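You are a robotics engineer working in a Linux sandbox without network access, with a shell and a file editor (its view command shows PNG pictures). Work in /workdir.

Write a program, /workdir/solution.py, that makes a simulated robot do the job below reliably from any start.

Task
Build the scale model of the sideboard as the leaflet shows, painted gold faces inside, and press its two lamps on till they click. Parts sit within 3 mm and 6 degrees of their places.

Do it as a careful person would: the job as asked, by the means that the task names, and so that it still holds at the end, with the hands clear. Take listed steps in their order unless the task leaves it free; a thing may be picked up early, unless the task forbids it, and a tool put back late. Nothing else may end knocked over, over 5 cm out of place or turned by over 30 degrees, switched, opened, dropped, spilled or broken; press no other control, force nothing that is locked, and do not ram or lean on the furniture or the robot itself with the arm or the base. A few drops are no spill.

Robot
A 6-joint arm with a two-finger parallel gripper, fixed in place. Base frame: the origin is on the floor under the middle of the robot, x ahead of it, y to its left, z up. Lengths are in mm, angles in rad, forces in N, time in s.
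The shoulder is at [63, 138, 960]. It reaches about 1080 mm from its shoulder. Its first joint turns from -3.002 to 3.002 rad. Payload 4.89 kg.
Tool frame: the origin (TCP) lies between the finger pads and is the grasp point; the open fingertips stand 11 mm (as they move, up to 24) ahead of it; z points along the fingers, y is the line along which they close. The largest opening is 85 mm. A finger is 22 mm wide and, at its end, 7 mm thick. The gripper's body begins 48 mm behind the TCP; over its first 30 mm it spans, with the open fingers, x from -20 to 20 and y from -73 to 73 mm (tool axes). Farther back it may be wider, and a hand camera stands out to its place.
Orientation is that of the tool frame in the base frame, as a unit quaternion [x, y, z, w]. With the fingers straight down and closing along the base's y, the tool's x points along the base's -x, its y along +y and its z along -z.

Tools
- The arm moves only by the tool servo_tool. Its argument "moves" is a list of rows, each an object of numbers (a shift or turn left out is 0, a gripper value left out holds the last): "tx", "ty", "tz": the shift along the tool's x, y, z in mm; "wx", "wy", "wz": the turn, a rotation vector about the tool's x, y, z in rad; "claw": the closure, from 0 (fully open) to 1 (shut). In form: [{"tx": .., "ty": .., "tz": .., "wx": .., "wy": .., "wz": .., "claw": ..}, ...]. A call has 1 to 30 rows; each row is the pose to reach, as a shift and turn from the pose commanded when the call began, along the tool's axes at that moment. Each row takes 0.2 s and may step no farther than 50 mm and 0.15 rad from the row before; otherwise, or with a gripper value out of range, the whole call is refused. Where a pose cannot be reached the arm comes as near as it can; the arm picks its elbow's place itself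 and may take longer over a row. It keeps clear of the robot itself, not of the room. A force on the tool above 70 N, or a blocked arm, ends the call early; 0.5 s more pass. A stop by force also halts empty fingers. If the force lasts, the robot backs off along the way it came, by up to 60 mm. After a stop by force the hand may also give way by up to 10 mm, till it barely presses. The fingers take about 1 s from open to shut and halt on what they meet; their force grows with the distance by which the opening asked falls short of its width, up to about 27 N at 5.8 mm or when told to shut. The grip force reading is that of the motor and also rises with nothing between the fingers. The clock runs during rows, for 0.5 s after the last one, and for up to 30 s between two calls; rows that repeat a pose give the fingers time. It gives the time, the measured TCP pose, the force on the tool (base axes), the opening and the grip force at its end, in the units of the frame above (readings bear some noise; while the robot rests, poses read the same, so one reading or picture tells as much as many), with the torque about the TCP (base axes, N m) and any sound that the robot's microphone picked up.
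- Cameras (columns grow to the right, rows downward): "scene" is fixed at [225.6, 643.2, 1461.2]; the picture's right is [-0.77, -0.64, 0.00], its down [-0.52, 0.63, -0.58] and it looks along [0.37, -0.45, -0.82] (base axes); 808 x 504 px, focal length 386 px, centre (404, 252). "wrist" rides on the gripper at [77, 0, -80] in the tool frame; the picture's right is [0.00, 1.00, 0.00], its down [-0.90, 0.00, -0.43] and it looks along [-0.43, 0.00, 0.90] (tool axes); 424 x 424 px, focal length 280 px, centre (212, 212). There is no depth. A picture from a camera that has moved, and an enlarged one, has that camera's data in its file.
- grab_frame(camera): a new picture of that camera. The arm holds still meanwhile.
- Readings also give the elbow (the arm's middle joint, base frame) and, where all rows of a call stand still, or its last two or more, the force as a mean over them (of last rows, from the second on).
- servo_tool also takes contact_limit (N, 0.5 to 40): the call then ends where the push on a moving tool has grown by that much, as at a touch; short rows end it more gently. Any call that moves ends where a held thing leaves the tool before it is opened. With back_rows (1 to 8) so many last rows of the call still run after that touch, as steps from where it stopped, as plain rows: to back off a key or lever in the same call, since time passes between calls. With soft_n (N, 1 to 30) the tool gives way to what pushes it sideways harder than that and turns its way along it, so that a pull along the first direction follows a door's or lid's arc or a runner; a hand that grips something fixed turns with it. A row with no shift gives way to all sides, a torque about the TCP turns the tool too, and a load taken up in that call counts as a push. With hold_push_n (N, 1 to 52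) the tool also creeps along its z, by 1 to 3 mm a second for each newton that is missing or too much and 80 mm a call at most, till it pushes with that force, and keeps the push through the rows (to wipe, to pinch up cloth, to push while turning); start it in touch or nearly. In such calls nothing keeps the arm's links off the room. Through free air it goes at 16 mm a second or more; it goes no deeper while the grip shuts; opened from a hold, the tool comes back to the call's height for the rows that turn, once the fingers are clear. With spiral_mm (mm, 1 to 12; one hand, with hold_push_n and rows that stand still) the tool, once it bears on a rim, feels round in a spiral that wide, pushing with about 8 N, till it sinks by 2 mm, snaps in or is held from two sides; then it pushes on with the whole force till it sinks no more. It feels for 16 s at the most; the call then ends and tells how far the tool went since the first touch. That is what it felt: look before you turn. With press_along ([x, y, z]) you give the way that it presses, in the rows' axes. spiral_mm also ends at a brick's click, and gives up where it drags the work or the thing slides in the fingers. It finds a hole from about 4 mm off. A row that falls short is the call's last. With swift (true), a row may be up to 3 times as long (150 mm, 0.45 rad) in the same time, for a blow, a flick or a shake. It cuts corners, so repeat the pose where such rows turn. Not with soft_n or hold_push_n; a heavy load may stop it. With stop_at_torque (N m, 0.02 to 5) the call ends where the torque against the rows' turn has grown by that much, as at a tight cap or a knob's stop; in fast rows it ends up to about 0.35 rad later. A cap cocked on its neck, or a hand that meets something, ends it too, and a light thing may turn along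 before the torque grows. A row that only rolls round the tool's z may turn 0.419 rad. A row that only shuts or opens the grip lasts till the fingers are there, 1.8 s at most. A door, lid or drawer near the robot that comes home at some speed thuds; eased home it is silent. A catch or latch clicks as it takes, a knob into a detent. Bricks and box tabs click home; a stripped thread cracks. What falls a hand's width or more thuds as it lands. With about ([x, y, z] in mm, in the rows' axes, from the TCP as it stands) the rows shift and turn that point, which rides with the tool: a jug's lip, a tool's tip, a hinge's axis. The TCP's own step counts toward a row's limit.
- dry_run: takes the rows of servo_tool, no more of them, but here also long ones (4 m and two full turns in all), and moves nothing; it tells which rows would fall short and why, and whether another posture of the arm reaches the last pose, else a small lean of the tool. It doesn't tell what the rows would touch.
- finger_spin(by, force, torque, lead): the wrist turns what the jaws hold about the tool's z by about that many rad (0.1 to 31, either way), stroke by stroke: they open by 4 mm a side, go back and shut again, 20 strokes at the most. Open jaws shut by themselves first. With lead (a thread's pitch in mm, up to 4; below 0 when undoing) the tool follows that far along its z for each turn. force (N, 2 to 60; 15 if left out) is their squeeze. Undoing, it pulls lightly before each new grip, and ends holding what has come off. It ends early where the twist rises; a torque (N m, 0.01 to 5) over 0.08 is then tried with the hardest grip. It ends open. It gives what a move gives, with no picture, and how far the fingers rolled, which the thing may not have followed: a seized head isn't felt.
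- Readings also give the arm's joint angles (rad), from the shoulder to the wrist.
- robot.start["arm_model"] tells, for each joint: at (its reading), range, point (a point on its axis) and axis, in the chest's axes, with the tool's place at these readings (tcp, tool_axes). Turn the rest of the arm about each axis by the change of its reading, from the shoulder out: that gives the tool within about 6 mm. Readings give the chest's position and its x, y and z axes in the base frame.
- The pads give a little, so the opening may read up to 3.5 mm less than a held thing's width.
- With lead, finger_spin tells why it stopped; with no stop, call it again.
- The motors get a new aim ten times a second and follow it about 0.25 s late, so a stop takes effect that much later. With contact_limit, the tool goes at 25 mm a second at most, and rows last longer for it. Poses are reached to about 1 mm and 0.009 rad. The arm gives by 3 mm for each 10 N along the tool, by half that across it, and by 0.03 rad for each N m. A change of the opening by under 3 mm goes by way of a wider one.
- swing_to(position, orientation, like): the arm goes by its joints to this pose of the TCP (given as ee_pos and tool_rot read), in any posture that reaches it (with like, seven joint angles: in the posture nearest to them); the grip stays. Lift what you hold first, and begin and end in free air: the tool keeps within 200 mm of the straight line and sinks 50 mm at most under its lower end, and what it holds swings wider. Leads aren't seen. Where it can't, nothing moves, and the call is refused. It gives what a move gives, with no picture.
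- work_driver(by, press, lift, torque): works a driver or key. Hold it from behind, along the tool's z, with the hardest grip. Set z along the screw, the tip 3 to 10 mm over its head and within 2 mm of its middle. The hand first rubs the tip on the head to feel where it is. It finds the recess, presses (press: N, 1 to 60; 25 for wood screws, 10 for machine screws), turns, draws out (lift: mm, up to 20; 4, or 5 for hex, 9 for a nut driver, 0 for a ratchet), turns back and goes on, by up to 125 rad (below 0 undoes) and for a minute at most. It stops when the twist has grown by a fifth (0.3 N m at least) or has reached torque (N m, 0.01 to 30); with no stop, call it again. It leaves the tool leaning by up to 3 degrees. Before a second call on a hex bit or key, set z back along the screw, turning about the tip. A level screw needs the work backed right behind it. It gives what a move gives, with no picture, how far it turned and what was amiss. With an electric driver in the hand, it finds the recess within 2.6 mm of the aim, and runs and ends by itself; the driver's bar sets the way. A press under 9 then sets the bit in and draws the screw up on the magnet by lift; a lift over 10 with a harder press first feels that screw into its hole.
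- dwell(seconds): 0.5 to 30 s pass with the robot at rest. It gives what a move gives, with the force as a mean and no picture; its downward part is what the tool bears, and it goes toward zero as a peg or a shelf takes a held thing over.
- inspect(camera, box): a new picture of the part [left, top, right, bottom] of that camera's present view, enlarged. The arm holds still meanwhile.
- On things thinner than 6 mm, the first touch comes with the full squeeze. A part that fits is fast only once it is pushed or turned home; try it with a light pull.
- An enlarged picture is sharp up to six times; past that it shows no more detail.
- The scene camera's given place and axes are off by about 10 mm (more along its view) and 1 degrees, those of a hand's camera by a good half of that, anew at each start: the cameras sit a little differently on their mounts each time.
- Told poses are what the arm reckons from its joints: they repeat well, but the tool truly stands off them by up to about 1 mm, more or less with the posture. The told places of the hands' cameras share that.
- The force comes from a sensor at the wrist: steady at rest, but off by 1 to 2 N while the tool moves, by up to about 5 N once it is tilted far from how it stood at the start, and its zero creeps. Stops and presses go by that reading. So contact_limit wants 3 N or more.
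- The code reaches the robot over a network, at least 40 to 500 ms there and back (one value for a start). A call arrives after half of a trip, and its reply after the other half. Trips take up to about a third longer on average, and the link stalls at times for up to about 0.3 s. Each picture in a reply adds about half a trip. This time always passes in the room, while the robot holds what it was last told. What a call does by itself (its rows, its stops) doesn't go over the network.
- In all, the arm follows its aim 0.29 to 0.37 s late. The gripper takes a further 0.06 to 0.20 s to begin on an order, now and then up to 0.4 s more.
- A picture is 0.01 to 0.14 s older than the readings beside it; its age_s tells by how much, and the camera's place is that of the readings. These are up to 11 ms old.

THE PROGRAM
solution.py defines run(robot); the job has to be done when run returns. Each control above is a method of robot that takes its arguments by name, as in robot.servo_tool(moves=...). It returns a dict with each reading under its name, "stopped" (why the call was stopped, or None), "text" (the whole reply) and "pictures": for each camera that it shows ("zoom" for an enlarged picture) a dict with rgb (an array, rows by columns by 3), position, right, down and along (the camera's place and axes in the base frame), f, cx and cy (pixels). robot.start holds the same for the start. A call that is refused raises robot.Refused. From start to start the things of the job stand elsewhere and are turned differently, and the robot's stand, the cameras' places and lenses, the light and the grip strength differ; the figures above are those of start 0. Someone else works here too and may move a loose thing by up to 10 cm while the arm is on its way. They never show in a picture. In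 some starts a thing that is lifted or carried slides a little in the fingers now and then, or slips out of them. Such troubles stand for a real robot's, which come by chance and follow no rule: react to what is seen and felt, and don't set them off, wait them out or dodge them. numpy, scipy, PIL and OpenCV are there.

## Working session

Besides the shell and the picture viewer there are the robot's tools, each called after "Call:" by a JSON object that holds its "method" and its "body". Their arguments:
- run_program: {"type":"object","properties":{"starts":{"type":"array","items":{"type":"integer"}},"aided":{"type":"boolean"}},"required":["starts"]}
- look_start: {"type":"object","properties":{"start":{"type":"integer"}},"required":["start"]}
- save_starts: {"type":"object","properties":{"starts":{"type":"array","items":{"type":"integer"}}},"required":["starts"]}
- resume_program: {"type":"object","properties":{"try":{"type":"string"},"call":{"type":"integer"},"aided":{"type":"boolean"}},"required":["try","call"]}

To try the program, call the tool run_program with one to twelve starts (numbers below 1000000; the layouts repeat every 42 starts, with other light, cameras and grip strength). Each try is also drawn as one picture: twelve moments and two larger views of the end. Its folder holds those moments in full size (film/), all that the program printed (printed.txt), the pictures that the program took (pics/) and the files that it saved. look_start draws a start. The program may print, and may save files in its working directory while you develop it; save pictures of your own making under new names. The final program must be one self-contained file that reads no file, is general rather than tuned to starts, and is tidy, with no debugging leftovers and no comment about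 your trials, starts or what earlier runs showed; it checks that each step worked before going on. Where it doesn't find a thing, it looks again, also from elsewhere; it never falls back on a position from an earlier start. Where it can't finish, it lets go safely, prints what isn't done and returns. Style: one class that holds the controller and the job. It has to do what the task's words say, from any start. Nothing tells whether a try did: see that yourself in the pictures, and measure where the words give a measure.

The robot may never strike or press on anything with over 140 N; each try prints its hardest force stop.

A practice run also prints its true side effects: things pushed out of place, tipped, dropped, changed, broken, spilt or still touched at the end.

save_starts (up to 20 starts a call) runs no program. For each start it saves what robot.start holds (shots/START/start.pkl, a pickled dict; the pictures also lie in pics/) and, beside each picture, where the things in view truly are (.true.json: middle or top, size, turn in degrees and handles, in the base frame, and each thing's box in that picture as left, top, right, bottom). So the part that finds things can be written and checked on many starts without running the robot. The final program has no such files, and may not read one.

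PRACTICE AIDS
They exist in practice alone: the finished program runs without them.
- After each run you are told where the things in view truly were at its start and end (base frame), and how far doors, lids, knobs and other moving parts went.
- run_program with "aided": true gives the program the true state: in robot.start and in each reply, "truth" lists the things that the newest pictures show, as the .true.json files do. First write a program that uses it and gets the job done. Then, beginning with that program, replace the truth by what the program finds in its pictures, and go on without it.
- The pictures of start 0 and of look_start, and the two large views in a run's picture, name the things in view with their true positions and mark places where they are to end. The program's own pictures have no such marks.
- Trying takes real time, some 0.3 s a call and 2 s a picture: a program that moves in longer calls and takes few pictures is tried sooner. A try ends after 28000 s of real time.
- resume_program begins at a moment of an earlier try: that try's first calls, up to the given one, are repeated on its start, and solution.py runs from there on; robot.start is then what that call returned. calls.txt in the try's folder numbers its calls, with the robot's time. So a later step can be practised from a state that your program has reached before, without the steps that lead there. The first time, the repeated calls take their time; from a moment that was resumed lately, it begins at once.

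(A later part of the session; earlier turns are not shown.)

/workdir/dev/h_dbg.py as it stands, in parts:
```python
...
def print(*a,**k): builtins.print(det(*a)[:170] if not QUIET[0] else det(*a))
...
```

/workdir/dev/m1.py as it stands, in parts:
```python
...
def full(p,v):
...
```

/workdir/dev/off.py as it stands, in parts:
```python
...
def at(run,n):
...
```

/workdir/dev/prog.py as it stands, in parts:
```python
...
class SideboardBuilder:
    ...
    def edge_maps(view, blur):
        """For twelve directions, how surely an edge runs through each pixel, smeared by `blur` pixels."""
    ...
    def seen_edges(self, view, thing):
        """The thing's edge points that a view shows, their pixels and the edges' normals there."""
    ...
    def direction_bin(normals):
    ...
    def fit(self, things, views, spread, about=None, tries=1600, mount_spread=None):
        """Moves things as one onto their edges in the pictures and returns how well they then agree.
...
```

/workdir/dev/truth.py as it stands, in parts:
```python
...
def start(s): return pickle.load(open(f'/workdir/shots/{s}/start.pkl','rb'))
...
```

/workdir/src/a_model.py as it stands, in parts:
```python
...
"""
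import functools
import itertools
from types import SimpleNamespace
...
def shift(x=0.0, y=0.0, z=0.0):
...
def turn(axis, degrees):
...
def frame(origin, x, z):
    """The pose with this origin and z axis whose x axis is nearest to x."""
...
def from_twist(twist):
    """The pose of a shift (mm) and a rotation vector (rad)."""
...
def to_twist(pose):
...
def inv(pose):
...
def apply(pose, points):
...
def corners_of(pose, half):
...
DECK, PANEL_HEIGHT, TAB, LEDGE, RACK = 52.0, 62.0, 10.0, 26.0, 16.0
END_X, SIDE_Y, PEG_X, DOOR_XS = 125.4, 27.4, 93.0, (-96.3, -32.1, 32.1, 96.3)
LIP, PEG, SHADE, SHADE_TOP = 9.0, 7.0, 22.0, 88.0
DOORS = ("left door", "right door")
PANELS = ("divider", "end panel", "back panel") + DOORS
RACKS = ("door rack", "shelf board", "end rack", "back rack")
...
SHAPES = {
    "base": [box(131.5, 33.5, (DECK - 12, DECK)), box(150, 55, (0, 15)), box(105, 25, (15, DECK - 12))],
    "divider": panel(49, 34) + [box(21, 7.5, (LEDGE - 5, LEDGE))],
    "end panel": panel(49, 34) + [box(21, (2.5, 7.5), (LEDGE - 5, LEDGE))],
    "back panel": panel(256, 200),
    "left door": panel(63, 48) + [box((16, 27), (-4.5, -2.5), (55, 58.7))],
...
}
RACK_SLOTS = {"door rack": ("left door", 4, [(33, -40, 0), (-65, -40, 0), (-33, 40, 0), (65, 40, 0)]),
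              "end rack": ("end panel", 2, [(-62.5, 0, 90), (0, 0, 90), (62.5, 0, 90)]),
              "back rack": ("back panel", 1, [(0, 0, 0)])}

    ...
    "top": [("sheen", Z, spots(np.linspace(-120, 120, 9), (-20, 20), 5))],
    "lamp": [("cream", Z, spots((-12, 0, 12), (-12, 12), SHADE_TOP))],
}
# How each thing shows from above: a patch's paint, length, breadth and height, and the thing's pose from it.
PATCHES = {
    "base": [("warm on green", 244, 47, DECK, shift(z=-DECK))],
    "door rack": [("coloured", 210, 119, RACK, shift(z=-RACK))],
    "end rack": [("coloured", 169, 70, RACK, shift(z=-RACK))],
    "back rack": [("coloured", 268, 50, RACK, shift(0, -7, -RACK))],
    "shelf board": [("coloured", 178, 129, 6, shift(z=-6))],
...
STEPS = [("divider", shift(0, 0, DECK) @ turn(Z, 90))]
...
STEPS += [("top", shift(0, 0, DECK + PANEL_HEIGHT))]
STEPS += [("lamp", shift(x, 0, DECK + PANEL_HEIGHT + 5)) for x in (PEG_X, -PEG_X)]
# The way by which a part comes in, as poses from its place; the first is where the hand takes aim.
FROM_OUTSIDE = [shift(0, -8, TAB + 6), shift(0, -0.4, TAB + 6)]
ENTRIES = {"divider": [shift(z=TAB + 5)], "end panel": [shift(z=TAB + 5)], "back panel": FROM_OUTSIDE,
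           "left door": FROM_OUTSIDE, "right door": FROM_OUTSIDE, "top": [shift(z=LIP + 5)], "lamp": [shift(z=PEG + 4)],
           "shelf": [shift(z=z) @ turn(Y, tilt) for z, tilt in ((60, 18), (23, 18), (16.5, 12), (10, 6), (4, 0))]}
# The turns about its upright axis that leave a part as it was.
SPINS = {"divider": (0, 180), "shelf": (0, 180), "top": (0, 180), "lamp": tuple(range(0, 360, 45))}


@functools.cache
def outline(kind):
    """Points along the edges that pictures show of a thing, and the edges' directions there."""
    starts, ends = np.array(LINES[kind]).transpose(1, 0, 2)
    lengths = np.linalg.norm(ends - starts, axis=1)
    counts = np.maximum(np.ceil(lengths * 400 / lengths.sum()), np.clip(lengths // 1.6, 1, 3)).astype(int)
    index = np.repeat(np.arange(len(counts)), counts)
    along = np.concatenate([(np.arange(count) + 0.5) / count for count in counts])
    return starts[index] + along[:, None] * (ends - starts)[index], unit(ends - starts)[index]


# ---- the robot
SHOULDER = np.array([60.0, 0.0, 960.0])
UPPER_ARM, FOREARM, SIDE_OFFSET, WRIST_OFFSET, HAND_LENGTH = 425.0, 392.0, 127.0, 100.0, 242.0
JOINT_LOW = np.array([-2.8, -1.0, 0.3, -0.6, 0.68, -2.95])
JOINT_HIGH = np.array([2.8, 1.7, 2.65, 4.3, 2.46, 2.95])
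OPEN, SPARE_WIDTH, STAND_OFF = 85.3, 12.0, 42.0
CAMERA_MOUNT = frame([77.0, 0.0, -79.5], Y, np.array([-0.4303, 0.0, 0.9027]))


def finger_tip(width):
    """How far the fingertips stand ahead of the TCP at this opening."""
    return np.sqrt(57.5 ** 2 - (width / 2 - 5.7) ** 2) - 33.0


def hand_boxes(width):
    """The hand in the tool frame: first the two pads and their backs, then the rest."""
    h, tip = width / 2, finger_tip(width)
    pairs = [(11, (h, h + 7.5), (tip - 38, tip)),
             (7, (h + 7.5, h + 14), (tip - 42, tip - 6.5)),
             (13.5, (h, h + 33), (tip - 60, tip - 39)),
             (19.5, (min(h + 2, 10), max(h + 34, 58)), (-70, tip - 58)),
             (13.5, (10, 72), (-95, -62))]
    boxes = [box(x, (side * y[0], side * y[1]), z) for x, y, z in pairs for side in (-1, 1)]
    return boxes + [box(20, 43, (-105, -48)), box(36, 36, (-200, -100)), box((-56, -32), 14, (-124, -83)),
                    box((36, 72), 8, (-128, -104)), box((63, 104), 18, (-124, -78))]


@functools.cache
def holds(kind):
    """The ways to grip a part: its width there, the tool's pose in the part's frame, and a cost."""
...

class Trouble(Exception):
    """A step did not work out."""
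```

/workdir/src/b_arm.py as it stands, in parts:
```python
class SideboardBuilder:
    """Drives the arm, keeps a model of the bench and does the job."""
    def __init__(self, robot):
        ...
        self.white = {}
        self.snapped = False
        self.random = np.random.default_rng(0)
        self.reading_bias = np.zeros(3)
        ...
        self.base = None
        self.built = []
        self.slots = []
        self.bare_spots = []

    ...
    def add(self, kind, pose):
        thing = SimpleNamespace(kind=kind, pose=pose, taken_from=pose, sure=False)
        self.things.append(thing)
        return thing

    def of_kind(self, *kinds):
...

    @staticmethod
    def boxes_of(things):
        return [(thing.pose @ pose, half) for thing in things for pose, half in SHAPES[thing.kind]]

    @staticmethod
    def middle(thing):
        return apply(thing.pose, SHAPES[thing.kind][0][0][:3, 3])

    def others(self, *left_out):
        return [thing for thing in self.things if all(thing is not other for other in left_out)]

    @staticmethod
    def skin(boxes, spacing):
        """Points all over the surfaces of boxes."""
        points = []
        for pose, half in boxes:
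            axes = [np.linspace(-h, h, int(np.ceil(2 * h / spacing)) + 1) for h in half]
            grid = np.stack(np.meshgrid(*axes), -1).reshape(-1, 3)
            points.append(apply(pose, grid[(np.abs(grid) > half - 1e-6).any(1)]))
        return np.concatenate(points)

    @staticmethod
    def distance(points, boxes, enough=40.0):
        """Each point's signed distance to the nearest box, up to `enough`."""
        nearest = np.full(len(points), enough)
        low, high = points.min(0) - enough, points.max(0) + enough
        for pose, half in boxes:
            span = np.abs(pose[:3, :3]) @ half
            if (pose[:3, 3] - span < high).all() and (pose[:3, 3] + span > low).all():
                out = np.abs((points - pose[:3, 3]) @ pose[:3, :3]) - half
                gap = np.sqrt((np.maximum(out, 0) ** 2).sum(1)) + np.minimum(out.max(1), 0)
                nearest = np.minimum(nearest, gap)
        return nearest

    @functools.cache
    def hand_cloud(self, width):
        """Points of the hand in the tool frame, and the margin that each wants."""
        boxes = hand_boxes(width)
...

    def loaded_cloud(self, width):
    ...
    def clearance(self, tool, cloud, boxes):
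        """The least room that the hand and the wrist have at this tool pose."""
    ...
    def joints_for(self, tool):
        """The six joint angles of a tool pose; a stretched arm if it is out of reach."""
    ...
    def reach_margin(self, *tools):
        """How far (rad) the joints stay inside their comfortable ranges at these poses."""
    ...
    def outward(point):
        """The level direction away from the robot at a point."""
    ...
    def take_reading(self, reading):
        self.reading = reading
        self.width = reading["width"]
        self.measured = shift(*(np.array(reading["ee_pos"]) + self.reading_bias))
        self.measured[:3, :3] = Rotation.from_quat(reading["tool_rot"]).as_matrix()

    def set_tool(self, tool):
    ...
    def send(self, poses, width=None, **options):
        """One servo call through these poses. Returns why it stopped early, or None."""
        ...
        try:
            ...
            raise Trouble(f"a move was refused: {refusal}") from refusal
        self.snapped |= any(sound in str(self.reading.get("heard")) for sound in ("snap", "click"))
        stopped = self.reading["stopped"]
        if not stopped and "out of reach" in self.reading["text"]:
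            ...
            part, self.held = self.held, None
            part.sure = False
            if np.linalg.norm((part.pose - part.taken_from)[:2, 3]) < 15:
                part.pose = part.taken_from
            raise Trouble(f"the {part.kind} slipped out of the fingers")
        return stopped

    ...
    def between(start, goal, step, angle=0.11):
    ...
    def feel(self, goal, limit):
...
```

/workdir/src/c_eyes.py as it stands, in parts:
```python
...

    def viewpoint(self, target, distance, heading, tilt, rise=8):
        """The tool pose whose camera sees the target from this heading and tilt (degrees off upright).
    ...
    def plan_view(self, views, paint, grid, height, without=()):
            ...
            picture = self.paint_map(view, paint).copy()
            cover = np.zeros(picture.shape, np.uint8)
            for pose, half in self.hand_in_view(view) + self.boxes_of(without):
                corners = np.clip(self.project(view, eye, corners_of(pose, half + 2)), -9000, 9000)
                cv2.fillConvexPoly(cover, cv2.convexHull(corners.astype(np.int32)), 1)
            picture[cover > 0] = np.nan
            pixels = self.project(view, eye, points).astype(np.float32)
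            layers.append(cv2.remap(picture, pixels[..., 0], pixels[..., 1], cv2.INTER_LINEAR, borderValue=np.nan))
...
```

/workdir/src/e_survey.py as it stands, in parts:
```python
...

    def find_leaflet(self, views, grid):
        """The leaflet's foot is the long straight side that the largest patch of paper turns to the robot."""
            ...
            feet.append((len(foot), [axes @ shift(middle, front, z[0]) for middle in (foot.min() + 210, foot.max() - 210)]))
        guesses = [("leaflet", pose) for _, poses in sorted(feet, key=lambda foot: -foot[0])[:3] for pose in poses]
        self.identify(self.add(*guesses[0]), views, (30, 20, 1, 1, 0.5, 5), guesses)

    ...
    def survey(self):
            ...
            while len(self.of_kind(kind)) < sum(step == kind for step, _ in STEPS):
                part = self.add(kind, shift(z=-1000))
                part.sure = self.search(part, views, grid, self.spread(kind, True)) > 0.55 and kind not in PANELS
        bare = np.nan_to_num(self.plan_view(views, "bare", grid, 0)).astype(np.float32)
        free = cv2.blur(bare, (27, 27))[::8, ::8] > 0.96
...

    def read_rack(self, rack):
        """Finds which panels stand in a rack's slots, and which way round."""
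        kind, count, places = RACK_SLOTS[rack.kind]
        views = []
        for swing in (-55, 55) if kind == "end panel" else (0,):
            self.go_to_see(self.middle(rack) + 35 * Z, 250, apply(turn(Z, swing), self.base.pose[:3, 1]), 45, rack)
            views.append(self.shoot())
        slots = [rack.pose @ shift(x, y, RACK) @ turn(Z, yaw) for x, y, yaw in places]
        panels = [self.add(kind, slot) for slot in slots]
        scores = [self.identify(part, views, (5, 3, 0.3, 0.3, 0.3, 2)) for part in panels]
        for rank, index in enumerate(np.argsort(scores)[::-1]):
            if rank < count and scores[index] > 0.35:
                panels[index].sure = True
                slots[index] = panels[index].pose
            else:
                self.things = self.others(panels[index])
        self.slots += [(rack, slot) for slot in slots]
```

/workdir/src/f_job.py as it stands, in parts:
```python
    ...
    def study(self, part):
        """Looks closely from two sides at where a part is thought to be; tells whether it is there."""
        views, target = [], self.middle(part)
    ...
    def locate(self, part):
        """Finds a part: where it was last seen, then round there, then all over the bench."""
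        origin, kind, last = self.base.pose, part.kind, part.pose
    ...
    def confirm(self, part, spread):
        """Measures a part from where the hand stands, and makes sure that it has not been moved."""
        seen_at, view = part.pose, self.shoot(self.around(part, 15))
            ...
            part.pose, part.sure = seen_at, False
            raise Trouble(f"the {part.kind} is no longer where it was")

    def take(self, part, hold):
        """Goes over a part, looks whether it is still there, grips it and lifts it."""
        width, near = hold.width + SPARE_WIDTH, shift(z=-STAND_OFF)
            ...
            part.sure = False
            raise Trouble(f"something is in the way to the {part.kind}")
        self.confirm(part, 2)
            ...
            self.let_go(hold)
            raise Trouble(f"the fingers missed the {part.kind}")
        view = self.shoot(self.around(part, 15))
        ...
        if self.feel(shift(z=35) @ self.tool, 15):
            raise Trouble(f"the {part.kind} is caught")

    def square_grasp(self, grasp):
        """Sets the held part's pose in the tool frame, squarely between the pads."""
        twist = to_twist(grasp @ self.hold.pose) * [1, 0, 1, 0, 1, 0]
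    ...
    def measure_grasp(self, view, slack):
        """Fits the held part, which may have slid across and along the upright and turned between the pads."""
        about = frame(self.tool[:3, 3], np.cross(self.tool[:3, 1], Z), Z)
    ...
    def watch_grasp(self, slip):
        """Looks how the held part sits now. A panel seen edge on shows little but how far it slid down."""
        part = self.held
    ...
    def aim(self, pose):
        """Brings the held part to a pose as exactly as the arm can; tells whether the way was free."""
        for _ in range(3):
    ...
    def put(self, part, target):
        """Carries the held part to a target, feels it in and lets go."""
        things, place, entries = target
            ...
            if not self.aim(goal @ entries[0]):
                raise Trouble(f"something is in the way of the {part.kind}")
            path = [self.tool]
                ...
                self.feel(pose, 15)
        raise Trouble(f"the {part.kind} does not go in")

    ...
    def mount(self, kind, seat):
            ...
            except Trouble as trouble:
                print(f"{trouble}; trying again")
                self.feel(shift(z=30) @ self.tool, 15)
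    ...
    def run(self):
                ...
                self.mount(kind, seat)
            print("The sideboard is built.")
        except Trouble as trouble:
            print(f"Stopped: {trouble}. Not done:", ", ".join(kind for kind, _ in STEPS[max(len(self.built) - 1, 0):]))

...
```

```bash
cd /workdir && cp -r src /tmp/src_ctx3
python3 - <<'E'
import re
p='src/a_model.py'; s=open(p).read()
s=s.replace("125.4, 27.4, 93.0,","125.4, 27.4, 92.0,")
s=s.replace('''RACK_SLOTS = {"door rack": ("left door", 4, [(33, -40, 0), (-65, -40, 0), (-33, 40, 0), (65, 40, 0)]),
              "end rack": ("end panel", 2, [(-62.5, 0, 90), (0, 0, 90), (62.5, 0, 90)]),
              "back rack": ("back panel", 1, [(0, 0, 0)])}''','''# What each rack holds (None is an empty slot), and its slots' places and turns.
RACK_SLOTS = {"door rack": (2 * DOORS, [(33, -40, 0), (-65, -40, 0), (-33, 40, 0), (65, 40, 0)]),
              "end rack": (("end panel", "end panel", None), [(-62.5, 0, 90), (0, 0, 90), (62.5, 0, 90)]),
              "back rack": (("back panel",), [(0, 0, 0)])}''')
s=s.replace('''    "lamp": [("cream", Z, spots((-12, 0, 12), (-12, 12), SHADE_TOP))],
''','''    "lamp": [("cream", Z, spots((-12, 0, 12), (-12, 12), SHADE_TOP))]
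            + [("cream", side, SHADE * side + spots(0, 0, (66, 74, 82))) for side in (X, Y, -X, -Y)],
''')
s=s.replace('''STEPS += [("lamp", shift(x, 0, DECK + PANEL_HEIGHT + 5)) for x in (PEG_X, -PEG_X)]
''','''STEPS += [("lamp", shift(x, 0, DECK + PANEL_HEIGHT + 5.5)) for x in (PEG_X, -PEG_X)]
''')
s=s.replace('''SPINS = {"divider": (0, 180), "shelf": (0, 180), "top": (0, 180), "lamp": tuple(range(0, 360, 45))}
''','''SPINS = {"divider": (0, 180), "shelf": (0, 180), "top": (0, 180), "lamp": tuple(range(0, 360, 45))}
# The back panel lying on the model with its top edge over the front, where a finger can get under it.
PERCHES = [shift(0, 16, DECK + PANEL_HEIGHT + 2.5) @ turn(X, 90) @ turn(Z, spin) for spin in (0, 180)]
''')
a=s.index('@functools.cache\ndef holds'); b=s.index('class Trouble')
s=s[:a]+'''@functools.cache
def holds(kind):
    """The ways to grip a part, the cheapest first.

    Each has the part's width there, the tool's pose in the part's frame while it holds the part and
    while it comes to it, and the opening that it comes with.
    """
    def hold(width, pose, cost):
        return SimpleNamespace(width=width, pose=pose, approach=pose, opening=width + 12, cost=cost)

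    def by_middle(width, point, across, lean):
        """The pads' middle is on the point."""
        pose = frame(point, np.cross(across, -Z), -Z) @ turn(Y, lean)
        return hold(width, pose @ shift(z=11 - finger_tip(width)), abs(lean) / 8)

    def by_corner(width, point, across, along, lean, inward, cost):
        """The fingertips reach inward as far as the point."""
        pose = frame(point, np.cross(across, along), along) @ turn(Y, lean)
        aside = -11 * np.sign(round(pose[:3, 0] @ inward, 6))
        return hold(width, pose @ shift(aside, 0, -finger_tip(width)), cost)

    ways, signs, pinch = [], (1, -1), (PANEL_HEIGHT - 11) * Z
    if kind == "back panel":
        ways += [by_middle(5, pinch - side * 30 * X, side * Y, lean) for side in signs for lean in (-27, -20)]
        for side, skew in itertools.product(signs, (35, -35)):
            scoop = by_middle(5, pinch, side * Y, 0)
            scoop.approach = shift(z=52) @ turn(X, skew) @ shift(z=-52) @ scoop.pose
            scoop.opening, scoop.cost = 34, 12
            ways.append(scoop)
    elif kind in PANELS:
        ways += [by_middle(5, pinch, side * Y, lean) for side in signs for lean in (0, 9, -9, 18, -18, 27, -27)]
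        for side, way, lean, height, past in itertools.product(
                signs, signs, (38, 44, 50, 57, 65, 78, 90, 105, 120, 140), (36, 48, 24), (2.5, 0.8, -0.8)):
            inward, cost = side * way * Y, 6 + abs(height - 36) / 10 - 0.7 * past
            ways.append(by_corner(2 * SHAPES[kind][0][1][0], (2.5 + past) * inward + height * Z, side * X, -Z,
                                  way * lean, inward, cost))
    if kind in PANELS:
        for side, inward, lean, past in itertools.product(signs, (Y, -Y), (0, 15, -15, 35, -35, 55, -55), (5, 2, -0.8)):
            point = (2.5 + past) * inward + (PANEL_HEIGHT - TAB) / 2 * Z
            ways.append(by_corner(PANEL_HEIGHT + TAB, point, side * Z, inward, lean, inward, 7 + abs(lean) / 15 - past / 2))
    if kind == "shelf":
        ways += [by_corner(45, [x, 0, -past], side * Y, -Z, lean, -Z, abs(lean) / 8 + abs(x) / 10 - 1.5 * past)
                 for side in signs for lean in (0, 12, -12, 22, -22) for x in (0, 20, -20) for past in (6.5, 3, -0.8)]
    if kind == "top":
        ways += [by_corner(60, [-side * x, 0, -past], side * Y, -Z, 0, -Z, abs(x - 32) / 16 - 1.5 * past)
                 for side in signs for x in (32, 0, 60) for past in (5, -0.8)]
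    if kind == "lamp":
        ways += [by_middle(2 * SHADE, (SHADE_TOP - 14) * Z, apply(turn(Z, spin), Y), lean)
                 for spin in range(0, 360, 15) for lean in (0, 12, -12, 25, -25, 45, -45, 60, -60)]
    return sorted(ways, key=lambda way: way.cost)


'''+s[b:]
s=s.replace("OPEN, SPARE_WIDTH, STAND_OFF = 85.3, 12.0, 42.0","OPEN, STAND_OFF = 85.3, 42.0")
s=s.replace("        self.snapped = False\n","        self.clicks = 0\n")
s=s.replace("        self.built = []\n","        self.built = []\n        self.steps = [SimpleNamespace(kind=kind, seat=seat, part=None, done=False, tries=0) for kind, seat in STEPS]\n")
open(p,'w').write(s)

p='src/b_arm.py'; s=open(p).read()
s=s.replace('''        thing = SimpleNamespace(kind=kind, pose=pose, taken_from=pose, sure=False)
''','''        """A new thing. It is sure once it has been seen well where it is, and lost while it may be anywhere."""
        thing = SimpleNamespace(kind=kind, pose=pose, taken_from=pose, sure=False, lost=False)
''')
s=s.replace("if all(thing is not other for other in left_out)]","if not thing.lost and all(thing is not other for other in left_out)]")
s=s.replace('''        self.snapped |= any(sound in str(self.reading.get("heard")) for sound in ("snap", "click"))
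''','')
s=s.replace('''        self.width = reading["width"]
''','''        self.width = reading["width"]
        self.clicks += any(sound in str(reading.get("heard")) for sound in ("snap", "click"))
''')
s=s.replace('''            part.sure = False
            if np.linalg.norm((part.pose - part.taken_from)[:2, 3]) < 15:
                part.pose = part.taken_from
''','''            part.sure, part.lost = False, True
''')
open(p,'w').write(s)

p='src/e_survey.py'; s=open(p).read()
a=s.index('    @staticmethod\n    def variants'); b=s.index('    def find_leaflet')
s=s[:a]+'''    @staticmethod
    def lookalikes(kind, pose):
        """A pose and those others that could be mistaken for it."""
        if kind not in PANELS:
            return [pose]
        turns = [np.eye(4)] + [turn(Z, 180)] * (kind != "divider")
        if pose[2, 2] < 0.9:
            turns += [flip @ turn(Y, 180) for flip in turns]
        return [pose @ shift(z=PANEL_HEIGHT / 2) @ flip @ shift(z=-PANEL_HEIGHT / 2) for flip in turns]

    def identify(self, thing, views, spread, guesses):
        """Fits a thing from each guess, keeps the best and returns its score for edges and paint together."""
        best, best_pose = 0.0, thing.pose
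        for thing.pose in guesses:
            score = self.fit([thing], views, spread) * (0.5 + 0.5 * self.likeness(thing, views))
            if score > best:
                best, best_pose = score, thing.pose
        thing.pose = best_pose
        return best

    def patch_guesses(self, thing, views, grid):
        """The poses that patches of a thing's paint suggest for it, all over the grid."""
        known = [other for other in self.others(thing, self.bench) if other.kind not in RACKS or thing.kind in RACKS]
        guesses = []
        for paint, length, breadth, height, pose in PATCHES[thing.kind]:
            plan = self.plan_view(views, paint, grid, height, known)
            for patch in self.match_patch(plan, grid, length, breadth, 3):
                if patch[:3, 1] @ self.outward(patch[:3, 3]) < 0:
                    patch = patch @ turn(Z, 180)
                guesses += [shift(z=self.bench.pose[2, 3] + height) @ patch @ turn(Z, yaw) @ pose
                            for yaw in ((0, 180) if thing.kind in PANELS else (0,))]
        return guesses

    def search(self, thing, views, grid, spread):
        return self.identify(thing, views, spread, self.patch_guesses(thing, views, grid))

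'''+s[b:]
s=s.replace('''        guesses = [("leaflet", pose) for _, poses in sorted(feet, key=lambda foot: -foot[0])[:3] for pose in poses]
        self.identify(self.add(*guesses[0]), views, (30, 20, 1, 1, 0.5, 5), guesses)''','''        guesses = [pose for _, poses in sorted(feet, key=lambda foot: -foot[0])[:3] for pose in poses]
        self.identify(self.add("leaflet", guesses[0]), views, (30, 20, 1, 1, 0.5, 5), guesses)''')
s=s.replace('''                part = self.add(kind, shift(z=-1000))
                part.sure = self.search(part, views, grid, self.spread(kind, True)) > 0.55 and kind not in PANELS
''','''                part = self.add(kind, origin)
                score = self.search(part, views, grid, ANY_WAY if kind in PANELS else (10, 10, 1.5, 1, 1, 7))
                part.sure, part.lost = score > 0.55 and kind not in PANELS, score < 0.15
''')
a=s.index('    @staticmethod\n    def spread')
s=s[:a]+'''    def read_rack(self, rack):
        """Finds which panels stand in a rack's slots, and which way round."""
        kinds, places = RACK_SLOTS[rack.kind]
        views = []
        for swing in (-55, 55) if rack.kind == "end rack" else (0,):
            self.go_to_see(self.middle(rack) + 35 * Z, 250, apply(turn(Z, swing), self.base.pose[:3, 1]), 45, rack)
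            views.append(self.shoot())
        slots = [rack.pose @ shift(x, y, RACK) @ turn(Z, yaw) for x, y, yaw in places]
        panels = [self.add(kinds[0], slot) for slot in slots]
        readings = [{None: (0.35, slot)} for slot in slots]
        for part, slot, reading in zip(panels, slots, readings):
            for part.kind in sorted(set(kinds) - {None}):
                score = self.identify(part, views, (5, 3, 0.3, 0.3, 0.3, 2), self.lookalikes(part.kind, slot))
                reading[part.kind] = score, part.pose
        order = max(itertools.permutations(kinds), key=lambda row: sum(r[kind][0] for r, kind in zip(readings, row)))
        for part, kind, reading in zip(panels, order, readings):
            part.kind = kind if reading[kind][0] > 0.35 else None
            part.pose, part.sure = reading[part.kind][1], True
            self.slots.append((rack, part.pose))
        self.things = [thing for thing in self.things if thing.kind]

'''
open(p,'w').write(s)

p='src/a_model.py'; s=open(p).read()
s=s.replace('''

@functools.cache
def outline''','''# How far off a rough guess of a part's pose may be: three shifts (mm) and three turns (degrees).
ANY_WAY = (10, 10, 9, 10, 7, 10)


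@functools.cache
def outline''')
open(p,'w').write(s)
E
git -C /workdir status >/dev/null 2>&1; rm src/f_job.py
cat > src/f_find.py <<'E'
    # ------------------------------------------------------------------ finding a part again

    def study(self, part):
        """Looks closely from two sides at where a part is thought to be; tells whether it is there."""
        views, target = [], self.middle(part)
        distance = 170 + SHAPES[part.kind][0][1][0]
        tilt = 45 if part.kind in PANELS and abs(part.pose[2, 1]) < 0.5 else 25
        for swing in (-50, 50):
            self.go_to_see(target, distance, apply(turn(Z, swing), self.base.pose[:3, 1]), tilt, part)
            views.append(self.without_known_edges(self.shoot(self.around(part, 25)), part))
        part.sure = self.identify(part, views, ANY_WAY, self.lookalikes(part.kind, part.pose)) > 0.4
        if part.kind == "shelf" and part.pose[2, 2] < 0:
            part.pose = part.pose @ shift(z=5) @ turn(X, 180)
        if part.kind == "lamp" and part.pose[2, 2] < 0.9:
            part.pose = frame(part.pose[:3, 3], Z, part.pose[:3, 2])
        return part.sure

    def without_known_edges(self, view, part):
        """Damps a view's edges where the hand or things other than the part explain them."""
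        known = np.zeros(self.edge_maps(view, 0).shape, np.uint8)
        for thing in self.others(part, self.bench):
            _, pixels, normals = self.seen_edges(view, thing)
            columns, rows = np.round(pixels).astype(int).T
            for neighbour in (-1, 0, 1):
                known[rows, columns, (self.direction_bin(normals) + neighbour) % 12] = 1
        known = cv2.dilate(known, np.ones((5, 5))) | self.cover(view, self.hand_in_view(view))[..., None]
        view.edges = {0: view.edges[0] * np.where(known, np.float32(0.25), np.float32(1))}
        return view

    def settled_poses(self, part, place, count=60000):
        """Random turns and places of a part's middle at which it would come to rest on the known things."""
        cell, origin = 2.0, place[:2] - 320
        relief = np.full((320, 320), self.bench.pose[2, 3], np.float32)
        tops = list(itertools.starmap(corners_of, self.boxes_of(self.others(part, self.bench))))
        for corners in sorted(tops, key=lambda corners: corners[:, 2].max()):
            cells = ((corners[:, :2] - origin) / cell).astype(np.int32)
            cv2.fillConvexPoly(relief, cv2.convexHull(cells), corners[:, 2].max())
        centre, half = SHAPES[part.kind][0][0][:3, 3], SHAPES[part.kind][0][1]
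        points = np.vstack([self.random.permutation(self.skin(SHAPES[part.kind], 10))[:50] - centre,
                            corners_of(np.eye(4), half)]).astype(np.float32)
        turns = Rotation.from_quat(self.random.normal(size=(count, 4))).as_matrix()
        places = place[:2] + self.random.uniform(-150, 150, (count, 2))
        cells, heights = ((places - origin) / cell).astype(np.float32), np.full(count, np.inf)
        for scatter in np.geomspace(0.8, 0.02, 24):
            tried = Rotation.from_rotvec(self.random.normal(0, scatter, (count, 3)) * [1, 1, 0]).as_matrix() @ turns
            x, y, z = (tried[:, axis].astype(np.float32) @ points.T for axis in range(3))
            rest = (relief[(y / cell + cells[:, 1:]).astype(int), (x / cell + cells[:, :1]).astype(int)] - z).max(1)
            lower = rest < heights
            turns[lower], heights[lower] = tried[lower], rest[lower]
        return turns, np.column_stack([places, heights])

    def edge_guesses(self, part, views, place, count=14):
        """The resting poses round a place whose edges lie best on those in the views."""
        turns, middles = self.settled_poses(part, place)
        centre = SHAPES[part.kind][0][0][:3, 3]
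        points, directions = (rows[::len(rows) // 48] for rows in outline(part.kind))
        scores = np.zeros(len(turns))
        for view in views:
            eye, maps = self.eye(view), np.sqrt(self.edge_maps(view, 2.8))
            for point, direction in zip(points - centre, directions):
                here, there = (self.project(view, eye, turns @ p + middles) for p in (point, point + direction))
                columns, rows = np.clip(np.round(here), 0, len(maps) - 1).astype(int).T
                scores += maps[rows, columns, self.direction_bin((there - here)[:, ::-1] * [-1, 1])]
        scores[middles[:, 2] > self.bench.pose[2, 3] + 170] = 0
        guesses = []
        for _ in range(count):
            best = np.argmax(scores)
            guesses.append(frame(middles[best], turns[best, :, 0], turns[best, :, 2]) @ shift(*-centre))
            alike = np.abs(turns[:, :, 2] @ turns[best, :, 2]) > 0.95
            scores[alike & (np.linalg.norm(middles - middles[best], axis=1) < 10)] = 0
        return guesses

    def rummage(self, part, place):
        """Looks from three sides for a part that lies any old how round a place; tells whether it showed."""
        views, place = [], np.r_[place[:2], self.bench.pose[2, 3] + 20]
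        part.lost = True
        for swing, tilt in ((-80, 24), (0, 0), (80, 24)):
            self.go_to_see(place, 300, apply(turn(Z, swing), self.outward(place)), tilt, floor=190)
            views.append(self.without_known_edges(self.shoot(), part))
        guesses = self.edge_guesses(part, views, place) + self.patch_guesses(part, views, self.grid_round(place, 200, 4))
        guesses += [part.taken_from] + [self.base.pose @ step.seat for step in self.steps if step.part is part]
        self.identify(part, views, ANY_WAY, guesses)
        part.lost = self.identify(part, views, ANY_WAY, self.lookalikes(part.kind, part.pose)) < 0.25
        return not part.lost

    def locate(self, part):
        """Finds a part: where it was last seen, then round there, then all over the bench."""
        last = self.middle(part)
        if not part.lost and self.study(part):
            return
        places = [apply(self.base.pose, [x, y, 0]) for x in (-360, -120, 120, 360) for y in (-80, 150)]
        for place in [last] + sorted(places, key=lambda place: np.linalg.norm(place - last)):
            if self.rummage(part, place) and self.study(part):
                return
        part.pose, part.lost = shift(*last), True
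        raise Trouble(f"the {part.kind} is not to be found")

    def follow_base(self, view):
        """Lets a sight of the base draw the model's pose towards it; tells whether the base is still there."""
        before = self.base.pose
        shown = len(self.seen_edges(view, self.base)[0])
        score = self.fit([self.base], [view], (4, 4, 0.05, 0.01, 0.01, 1))
        move = to_twist(inv(before) @ self.base.pose)
        gain = (score > 0.58) * (0.4 if np.linalg.norm(move[:2]) < 1.6 else 0.85)
        self.base.pose, after = before, before @ from_twist(gain * move)
        for thing in self.built:
            thing.pose = after @ inv(before) @ thing.pose
        return score > 0.35 or shown < 80

    def find_model(self):
        """Finds the model again after it has been moved."""
        self.go_to_see(self.middle(self.base), 360, tilt=25, floor=230)
        self.fit(self.built, [self.shoot()], (110, 110, 0.05, 0.01, 0.01, 30), tries=24000)
        self.go_to_see(self.middle(self.base), 260, tilt=25, floor=190)
        if not all(self.follow_base(self.shoot()) for _ in range(2)):
            raise Trouble("the model is not where it was")

E
cat > src/g_plan.py <<'E'
    # ------------------------------------------------------------------ planning a move

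    def room(self, part, pose, hold, entries=()):
        """The least room for the hand that grips a part at this pose, opens there and comes by these entries."""
        tool = pose @ (hold.pose if entries else hold.approach)
        opened = [tool @ shift(z=-STAND_OFF * share) for share in (1, 0.6, 0.3, 0)]
        shut = [tool, shift(z=35) @ tool] + [pose @ entry @ hold.pose for entry in entries]
        for width in (hold.width, hold.opening):
            points, margins = self.hand_cloud(width)
            if (apply(tool, points)[:, 2] - margins).min() < self.bench.pose[2, 3] + 0.5:
                return -np.inf
        if self.reach_margin(*opened, *shut) < 0:
            return -np.inf
        boxes, least = self.boxes_of(self.others(part, self.bench)), np.inf
        if part.kind == "top" and pose[2, 3] > self.bench.pose[2, 3] + DECK + PANEL_HEIGHT - 4:
            shut = shut[1:]
        for tools, width in ((opened, hold.opening), (shut, hold.width)):
            for probe in tools:
                least = min(least, self.clearance(probe, self.hand_cloud(width), boxes))
                if least < 0.5:
                    return -np.inf
        return least

    def usable_holds(self, part, pose):
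        """The holds that can take a part from this pose, each with the room that it has."""
        rooms = [(hold, self.room(part, pose, hold)) for hold in holds(part.kind) if (pose @ hold.approach)[2, 2] < -0.45]
        return [(hold, room) for hold, room in rooms if room > 0]

    def best_move(self, part, usable, targets):
        """The best pair of a hold and a target, each target being (things, pose from the first, entries)."""
        best, best_worth = None, -np.inf
        for (hold, room), target in itertools.product(usable, targets):
            things, place, entries = target
            pose = things[0].pose @ place
            tool = pose @ hold.pose
            if min(room, 6) - hold.cost <= best_worth or tool[2, 2] > -0.3:
                continue
            strain = (6 * max(0, 0.3 - self.reach_margin(part.pose @ hold.approach, tool))
                      + 0.3 * abs(self.joints_for(tool)[5]))
            if min(room, 6) - hold.cost - strain > best_worth:
                worth = min(room, 6, self.room(part, pose, hold, entries)) - hold.cost - strain
                if worth > best_worth:
                    best, best_worth = (hold, target), worth
        return best

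    def stands(self, part):
        """The free slots in which a panel can be stood upright."""
        free = [(rack, slot) for rack, slot in self.slots if part.kind in RACK_SLOTS[rack.kind][0]
                and all(np.linalg.norm(other.pose[:3, 3] - slot[:3, 3]) > 25 for other in self.others(part, rack))]
        return [([rack], inv(rack.pose) @ slot @ turn(Z, spin), [shift(z=TAB + 5)])
                for rack, slot in free for spin in (0, 180)]

    def perches(self, part):
        return [([self.base], perch, [inv(perch) @ shift(z=12) @ perch]) for perch in PERCHES if part.kind == "back panel"]

    def rests(self, part):
        """Places on the bare bench where a part can be laid down, the roomiest and nearest first."""
        spots, skin = np.array(self.bare_spots), self.skin(SHAPES[part.kind], 6)
        boxes = self.boxes_of(self.others(part, self.bench))
        room = self.distance(spots + 10 * Z, boxes, 90.0)
        order = np.argsort(0.1 * np.linalg.norm(spots - self.middle(part), axis=1) - room)
        sides = [turn(X, 90), turn(X, -90)] if part.kind in PANELS else [np.eye(4)]
        for spot, yaw, side in itertools.product(spots[order[:90:6]], range(0, 360, 30), sides):
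            rest = side @ inv(SHAPES[part.kind][0][0])
            pose = shift(*spot - apply(rest, skin)[:, 2].min() * Z) @ turn(Z, yaw) @ rest
            if self.distance(apply(pose, skin), boxes).min() > 20:
                yield [self.bench], inv(self.bench.pose) @ pose, [inv(pose) @ shift(z=12) @ pose]

    def plan(self, part, seat, direct=True):
        """How to get a part to its seat: straight there, or first to a place that allows a better grip."""
        seats = [(self.built, seat @ turn(Z, spin), ENTRIES[part.kind]) for spin in SPINS.get(part.kind, (0,))]
        usable = [(self.hold, 6)] if self.held else self.usable_holds(part, part.pose)
        steady = [(hold, room) for hold, room in usable if direct and hold.approach is hold.pose]
        onward = self.stands(part) + self.perches(part)
        move = (self.best_move(part, steady, seats) or self.best_move(part, usable, self.stands(part))
                or self.best_move(part, usable, self.perches(part)))
        if move or not usable:
            return move
        moves = filter(None, (self.best_move(part, usable, [target]) for target in self.rests(part)))
        for hold, target in itertools.islice(moves, 24):
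            laid = SimpleNamespace(kind=part.kind, pose=self.bench.pose @ target[1])
            with_laid, part.pose = part.pose, laid.pose
            works = self.best_move(part, self.usable_holds(part, part.pose), seats + onward)
            part.pose = with_laid
            if works:
                return hold, target
        return None

E
cat > src/h_hands.py <<'E'
    # ------------------------------------------------------------------ taking and placing

    def confirm(self, part, spread):
        """Measures a part from where the hand stands, and makes sure that it has not been moved."""
        seen_at, view = part.pose, self.shoot(self.around(part, 15))
        if self.fit([part], [view], (spread, spread, 0.05, 0.05, 0.05, 0.7 * spread)) < 0.36:
            part.pose, part.sure = seen_at, False
            raise Trouble(f"the {part.kind} is no longer where it was")

    def take(self, part, hold):
        """Goes over a part, looks whether it is still there, grips it and lifts it."""
        near = hold.approach @ shift(z=-STAND_OFF)
        overs = [shift(z=z) @ part.pose @ near for z in (70, 45, 20, 0)]
        self.travel(next(pose for pose in overs if self.reach_margin(pose) >= 0), hold.opening)
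        self.confirm(part, 6)
        part.sure = False
        if self.feel(part.pose @ near, 5):
            raise Trouble(f"something is in the way to the {part.kind}")
        self.confirm(part, 2)
        goal, part.taken_from = part.pose @ hold.approach, part.pose
        self.feel(goal, 5)
        if np.linalg.norm(self.tool[:3, 3] - goal[:3, 3]) < 3.5:
            if hold.approach is not hold.pose:
                self.slide(shift(z=45) @ self.tool, 4, width=0)
            self.set_width(0)
        if abs(self.width - hold.width) > 3:
            self.let_go(hold)
            raise Trouble(f"the fingers missed the {part.kind}")
        view = self.shoot(self.around(part, 15))
        self.held, self.hold = part, hold
        self.square_grasp(inv(self.tool) @ part.pose if hold.approach is hold.pose else inv(hold.pose))
        self.measure_grasp(view, (2, 0.05, 0.05))
        if any(self.feel(pose, 15) for pose in self.way_up(part)):
            self.let_go(hold)
            raise Trouble(f"the {part.kind} is caught")

    def way_up(self, part):
        """The tool's poses that lift the gripped part, first drawing it out from under whatever hangs over it."""
        boxes, skin = self.boxes_of(self.others(part, self.bench)), apply(part.pose, self.skin(SHAPES[part.kind], 3))
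        skin, sky = skin[self.distance(skin, boxes) > 0.5], self.tool[:3, 3] + 1e6 * Z
        asides = [length * apply(turn(Z, yaw) @ frame(np.zeros(3), self.base.pose[:3, 0], Z), X)
                  for length in (8, 20, 35, 55) for yaw in range(0, 360, 45)]
        if self.hidden(sky, skin, boxes, 2.0).any():
            for aside in asides:
                if (not self.hidden(sky, skin + aside, boxes, 0.0).any()
                        and all(self.distance(skin + share * aside, boxes).min() > 0 for share in (0.25, 0.5, 0.75))):
                    return [shift(*aside + z * Z) @ self.tool for z in (1, 35)]
        return [shift(z=35) @ self.tool]

    def square_grasp(self, grasp):
        """Sets the held part's pose in the tool frame, squarely between the pads."""
        twist = to_twist(grasp @ self.hold.pose) * [1, 0, 1, 0, 1, 0]
        if self.held.kind == "lamp":
            axis = inv(self.hold.pose)[:3, 2], grasp[:3, 2]
            twist[4] = np.arctan2(np.cross(*axis)[1], axis[0] @ axis[1])
            twist[:3] = (grasp[:3, 3] - apply(from_twist(twist * [0, 0, 0, 0, 1, 0]), inv(self.hold.pose)[:3, 3])) * [1, 0, 1]
        self.grasp = from_twist(twist) @ inv(self.hold.pose)
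        self.set_tool(self.tool)

    def measure_grasp(self, view, slack):
        """Fits the held part, which may have slid across and along the upright and turned between the pads."""
        about = frame(self.tool[:3, 3], np.cross(self.tool[:3, 1], Z), np.cross(np.cross(self.tool[:3, 1], Z), self.tool[:3, 1]))
        score = self.fit([self.held], [view], (slack[0], 0.3, slack[1], 0.05, slack[2], 0.05), about, 3200)
        self.square_grasp(inv(self.tool) @ self.held.pose)
        return score

    def watch_grasp(self, slip):
        """Looks how the held part sits now. A panel seen edge on shows little but how far it slid down."""
        edge_on = self.held.kind in PANELS and self.hold.width < 10
        view = self.shoot(self.around(self.held, 15))
        self.measure_grasp(view, (0.05, slip, 0.05) if edge_on else (slip, slip, 1.5 * slip))

    def aim(self, pose):
        """Brings the held part to a pose as exactly as the arm can; tells whether the way was free."""
        for _ in range(3):
            if self.feel(pose @ inv(self.grasp), 5):
                return False
            self.watch_grasp(9)
            if (np.abs((inv(pose) @ self.held.pose)[:3, 3]) < [0.6, 0.6, 2]).all():
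                break
        return True

    def let_go(self, hold):
        self.held = None
        self.set_width(hold.opening)
        self.feel(self.tool @ shift(z=-STAND_OFF), 12)

    def push_down(self, force, poses=None, **options):
        self.send(poses or [self.tool] * 6, hold_push_n=force, press_along=list(map(float, -self.tool[2, :3])), **options)

    def push_home(self, part, goal, hole):
        """Lowers the held part to its goal; on the rim of a hole it feels round. Tells whether it is in."""
        def height():
            return part.pose[2, 3] - goal[2, 3]

        clicks, lamp = self.clicks, hole and part.kind == "lamp"
        self.feel(shift(z=-height() - (3 if lamp else 0.5)) @ self.tool, 6)
        if hole and self.clicks == clicks and height() > {"top": 7, "lamp": 4}.get(part.kind, 3):
            self.push_down(10, spiral_mm=3.5)
        if lamp and self.clicks == clicks:
            self.push_down(18)
            self.watch_grasp(9)
        return self.clicks > clicks or -5 < height() < (4 if lamp else 7)

    def put(self, part, target):
        """Carries the held part to a target, feels it in and lets go."""
        things, place, entries = target
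        for _ in range(2):
            self.travel(shift(z=30) @ things[0].pose @ place @ entries[0] @ inv(self.grasp))
            self.watch_grasp(14)
            if things[0] is not self.base or self.follow_base(self.shoot()):
                break
            self.find_model()
        hole = part.kind != "shelf" and things[0] is not self.bench and place[2, 2] > 0.9
        for aside in ((0, 0), (1, 0), (-1, 0), (0, -1)):
            goal = things[0].pose @ place @ shift(*aside)
            if not self.aim(goal @ entries[0]):
                raise Trouble(f"something is in the way of the {part.kind}")
            path = [self.tool]
            for entry in entries[1:]:
                path.append(goal @ entry @ inv(self.grasp))
                if not self.aim(goal @ entry) if entry is entries[-1] else self.feel(path[-1], 6):
                    break
            else:
                if self.push_home(part, goal, hole):
                    return self.let_go(self.hold)
            for pose in reversed(path):
                self.feel(pose, 15)
        raise Trouble(f"the {part.kind} does not go in")

    def touch_top(self, part, way=np.zeros(3)):
        """Sets the shut fingertips on a part's middle, turned so that they have room to go along a way."""
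        skin = apply(part.pose, self.skin(SHAPES[part.kind], 3))
        point = self.middle(part)
        point[2] = skin[np.linalg.norm(skin[:, :2] - point[:2], axis=1) < 12, 2].max()
        boxes = self.boxes_of(self.others(part))
        tools = [frame(point, apply(turn(Z, yaw), self.outward(point)), -Z) @ turn(Y, lean) @ shift(z=-finger_tip(0))
                 for lean in (0, 15, -15) for yaw in range(0, 360, 45)]
        room, tool = max(((min(4, *(self.clearance(shift(*share * way) @ tool, self.hand_cloud(0), boxes) for share in (0, 1))), tool)
                          for tool in tools if self.reach_margin(tool, shift(z=40) @ tool, shift(*way) @ tool) > 0),
                         key=lambda pair: pair[0], default=(0, None))
        if room < 0.5:
            raise Trouble(f"the fingers cannot get at the {part.kind}")
        part.sure = False
        self.travel(shift(z=40) @ tool, 0)
        self.feel(shift(z=-10) @ self.tool @ inv(self.tool) @ tool, 4)

    def press(self, part):
        """Presses on a part that stands over its place but is not home."""
        self.touch_top(part)
        self.push_down(35 if part.kind == "lamp" else 10)
        self.feel(shift(z=30) @ self.tool, 15)

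    def drag(self, part):
        """Slides a part that cannot be gripped where it lies, under the fingertips, to where there is more room."""
        boxes = self.boxes_of(self.others(part, self.bench))
        skin, best, best_room = apply(part.pose, self.skin(SHAPES[part.kind], 5)) + 2.5 * Z, np.zeros(3), -np.inf
        for yaw, length in itertools.product(range(0, 360, 15), range(15, 76, 15)):
            way = length * apply(turn(Z, yaw), X)
            gaps = [self.distance(skin + share * way, boxes, 30.0) for share in (0, 0.2, 0.4, 0.6, 0.8, 1)]
            room = gaps[-1].mean() + self.random.uniform(0, 1) - 0.03 * length
            if np.min(gaps) > min(gaps[0].min(), 1) - 1 and room > best_room and self.on_bench(self.middle(part) + way):
                best, best_room = way, room
        self.touch_top(part, best)
        self.push_down(5, [self.tool] * 3 + self.between(self.tool, shift(*best) @ self.tool, 5))
        part.pose = shift(*best) @ part.pose
        self.feel(shift(z=30) @ self.tool, 15)

    def on_bench(self, point):
        """Whether a point is over bare bench or among the kit, well away from the bench's edge."""
        safe = np.array(self.bare_spots + [thing.pose[:3, 3] for thing in self.of_kind("base", *RACKS)])[:, :2]
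        return cv2.pointPolygonTest(cv2.convexHull(safe.astype(np.float32)), tuple(map(float, point[:2])), True) > -10

E
cat > src/i_job.py <<'E'
    # ------------------------------------------------------------------ the job

    def misfit(self, part, seat):
        """How far a part is from its seat: sideways and upward in mm, and turned in degrees."""
        offset = inv(self.base.pose @ seat) @ part.pose
        turns = [np.linalg.norm(to_twist(turn(Z, spin) @ offset)[3:]) for spin in SPINS.get(part.kind, (0,))]
        angle = np.arccos(min(offset[2, 2], 1)) if part.kind == "lamp" else min(turns)
        middle = apply(offset, SHAPES[part.kind][0][0][:3, 3]) - SHAPES[part.kind][0][0][:3, 3]
        return np.linalg.norm(middle[:2]), middle[2], np.degrees(angle)

    def sits(self, step):
        aside, up, angle = self.misfit(step.part, step.seat)
        return aside < (4 if step.kind in ("top", "lamp") else 2.6) and -4 < up < 2 and angle < 4.5

    def check(self, step):
        """Looks at a part on the model; tells whether it sits in its place, the right way round."""
        part = step.part
        heading = apply(turn(Z, 55 * (part.kind in ("divider", "end panel"))), self.base.pose[:3, 1])
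        self.go_to_see(self.middle(part), 170 + SHAPES[part.kind][0][1][0], heading, 42, part)
        view = self.shoot(self.around(part, 25))
        if not self.follow_base(view):
            self.find_model()
            return False
        part.pose = self.base.pose @ step.seat
        score = self.fit([part], [view], (1.5, 1.5, 8, 3, 3, 2), tries=3200)
        return score > 0.4 and self.sits(step) and (part.kind != "end panel" or self.likeness(part, [view]) > 0.2)

    def tick_off(self, step):
        """Counts a step as done, unless it is a lamp that has neither clicked nor been pressed hard."""
        step.done = step.kind != "lamp" or self.clicks > step.clicks or step.presses >= 2
        step.part.sure = True
        if step.done:
            self.built.append(step.part)

    def review(self, *kinds):
        """Looks again at the parts of these kinds on the model, and reopens the steps of those out of place."""
        for step in self.steps:
            if step.done and step.kind in kinds and not self.check(step):
                self.built[:] = [thing for thing in self.built if thing is not step.part]
                step.done = step.part.sure = False

    def advance(self, step):
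        """Does the next thing that a step needs."""
        if step.part is None:
            loose = [part for part in self.of_kind(step.kind) if all(part is not other.part for other in self.steps)]
            step.part = min(loose, key=lambda part: np.linalg.norm((part.pose - self.base.pose @ step.seat)[:3, 3]))
            step.clicks = self.clicks
        part = step.part
        if not self.held and not part.sure:
            fell = part.lost
            self.locate(part)
            if self.sits(step):
                self.tick_off(step)
            if fell and step.kind not in ("shelf", "top", "lamp") and self.misfit(part, step.seat)[0] < 200:
                self.review("shelf")
            return
        aside, up, angle = self.misfit(part, step.seat)
        if not self.held and aside < 4 and up < 8 and angle < 6 and step.presses < (2 if step.kind == "lamp" else up > 2):
            step.presses += 1
            return self.press(part)
        move = self.plan(part, step.seat, direct=not self.held or step.failures % 2 == 1)
        if move is None:
            return self.set_down() if self.held else self.drag(part)
        hold, target = move
        if not self.held:
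            self.take(part, hold)
        self.put(part, target)
        if target[0] is self.built and self.check(step):
            self.tick_off(step)

    def set_down(self):
        """Lowers the held part onto the nearest free spot of the bench, however it is held, and lets go."""
        part, bench = self.held, self.bench.pose[2, 3]
        boxes, cloud = self.boxes_of(self.others(part, self.bench)), self.loaded_cloud(self.hold.opening)
        lowest = apply(self.tool, cloud[0])[:, 2].min()
        tools = [shift(*(spot - self.middle(part))[:2], bench + 25 - lowest) @ self.tool for spot in self.bare_spots]
        for tool in sorted(tools, key=lambda tool: np.linalg.norm((tool - self.tool)[:3, 3])):
            if self.reach_margin(tool) > 0 and self.clearance(tool, cloud, boxes) > 35:
                self.travel(tool)
                break
        self.feel(shift(z=bench - apply(self.tool, cloud[0])[:, 2].min()) @ self.tool, 5)
        self.let_go(self.hold)
        part.lost = True

    def build(self):
        """Works through the leaflet; a step that goes wrong is taken up from how things then are."""
        while step := next((step for step in self.steps if not step.done), None):
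            step.tries += 1
            if step.tries > 24 or step.failures > 8:
                raise Trouble(f"the {step.kind} could not be put in its place")
            try:
                self.advance(step)
            except Trouble as trouble:
                print(f"{trouble}; trying again")
                step.failures += 1
                with contextlib.suppress(Trouble):
                    self.feel(shift(z=30) @ self.tool, 15)

    def withdraw(self):
        """Puts down what the hand still holds and takes the hand well clear."""
        with contextlib.suppress(Trouble):
            if self.held:
                self.set_down()
        with contextlib.suppress(Trouble):
            if self.base:
                self.go_to_see(apply(self.base.pose, [0, -60, 0]), 420, tilt=20, floor=300)

    def run(self):
        try:
            self.survey()
            self.build()
            print("The sideboard is built.")
        except Trouble as trouble:
            print(f"Stopped: {trouble}. Not done:", ", ".join(step.kind for step in self.steps if not step.done))
        self.withdraw()


def run(robot):
    SideboardBuilder(robot).run()
E
python3 - <<'E'
p='/workdir/src/a_model.py'; s=open(p).read()
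s=s.replace("import functools\n","import contextlib\nimport functools\n",1)
s=s.replace("self.steps = [SimpleNamespace(kind=kind, seat=seat, part=None, done=False, tries=0) for kind, seat in STEPS]","self.steps = [SimpleNamespace(kind=kind, seat=seat, part=None, done=False, tries=0, failures=0, presses=0,\n                                      clicks=0) for kind, seat in STEPS]")
open(p,'w').write(s)
p='/workdir/src/c_eyes.py'; s=open(p).read()
s=s.replace('''            cover = np.zeros(picture.shape, np.uint8)
            for pose, half in self.hand_in_view(view) + self.boxes_of(without):
                corners = np.clip(self.project(view, eye, corners_of(pose, half + 2)), -9000, 9000)
                cv2.fillConvexPoly(cover, cv2.convexHull(corners.astype(np.int32)), 1)
            picture[cover > 0] = np.nan
''','''            picture[self.cover(view, self.hand_in_view(view) + self.boxes_of(without)) > 0] = np.nan
''')
s=s.replace('''    def viewpoint(''','''    def cover(self, view, boxes):
        """The mask of the pixels that these boxes cover."""
        mask = np.zeros(view.rgb.shape[:2], np.uint8)
        for pose, half in boxes:
            corners = np.clip(self.project(view, self.eye(view), corners_of(pose, half + 2)), -9000, 9000)
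            cv2.fillConvexPoly(mask, cv2.convexHull(corners.astype(np.int32)), 1)
        return mask

    def viewpoint(''')
open(p,'w').write(s)
E
python3 dev/build.py && cat > /tmp/t.py <<'E'
import sys,time; sys.path.insert(0,'/workdir/dev')
from off import *
b,v=at('020_start3',80); bp=b.of_kind('back panel')[0]
for h in holds('back panel'):
    if h.width==5:
        cam=h.pose@CAMERA_MOUNT
        print(round(h.cost,1),h.pose[:3,3],'cam',cam[:3,3],cam[:3,2], 'ends px',b.project(b.whole_view,cam,np.array([[128,0,62],[-128,0,62.]])).ravel(), b.room(bp,bp.pose,h))
print([apply(p,[[0,0,62],[0,0,-10]]) for p in PERCHES])
E
python3 /tmp/t.py
```

```text
Traceback (most recent call last):
  File "/tmp/t.py", line 3, in <module>
    b,v=at('020_start3',80); bp=b.of_kind('back panel')[0]
        ~~^^^^^^^^^^^^^^^^^
  File "/workdir/dev/off.py", line 14, in at
    b=SideboardBuilder(SimpleNamespace(start=d['start'])); b.things=[]
  File "/workdir/dev/prog.py", line 311, in __init__
    self.take_reading(robot.start)
    ~~~~~~~~~~~~~~~~~^^^^^^^^^^^^^
  File "/workdir/dev/prog.py", line 435, in take_reading
    self.clicks += any(sound in str(reading.get("heard")) for sound in ("snap", "click"))
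    ^^^^^^^^^^^
AttributeError: 'SideboardBuilder' object has no attribute 'clicks'
```

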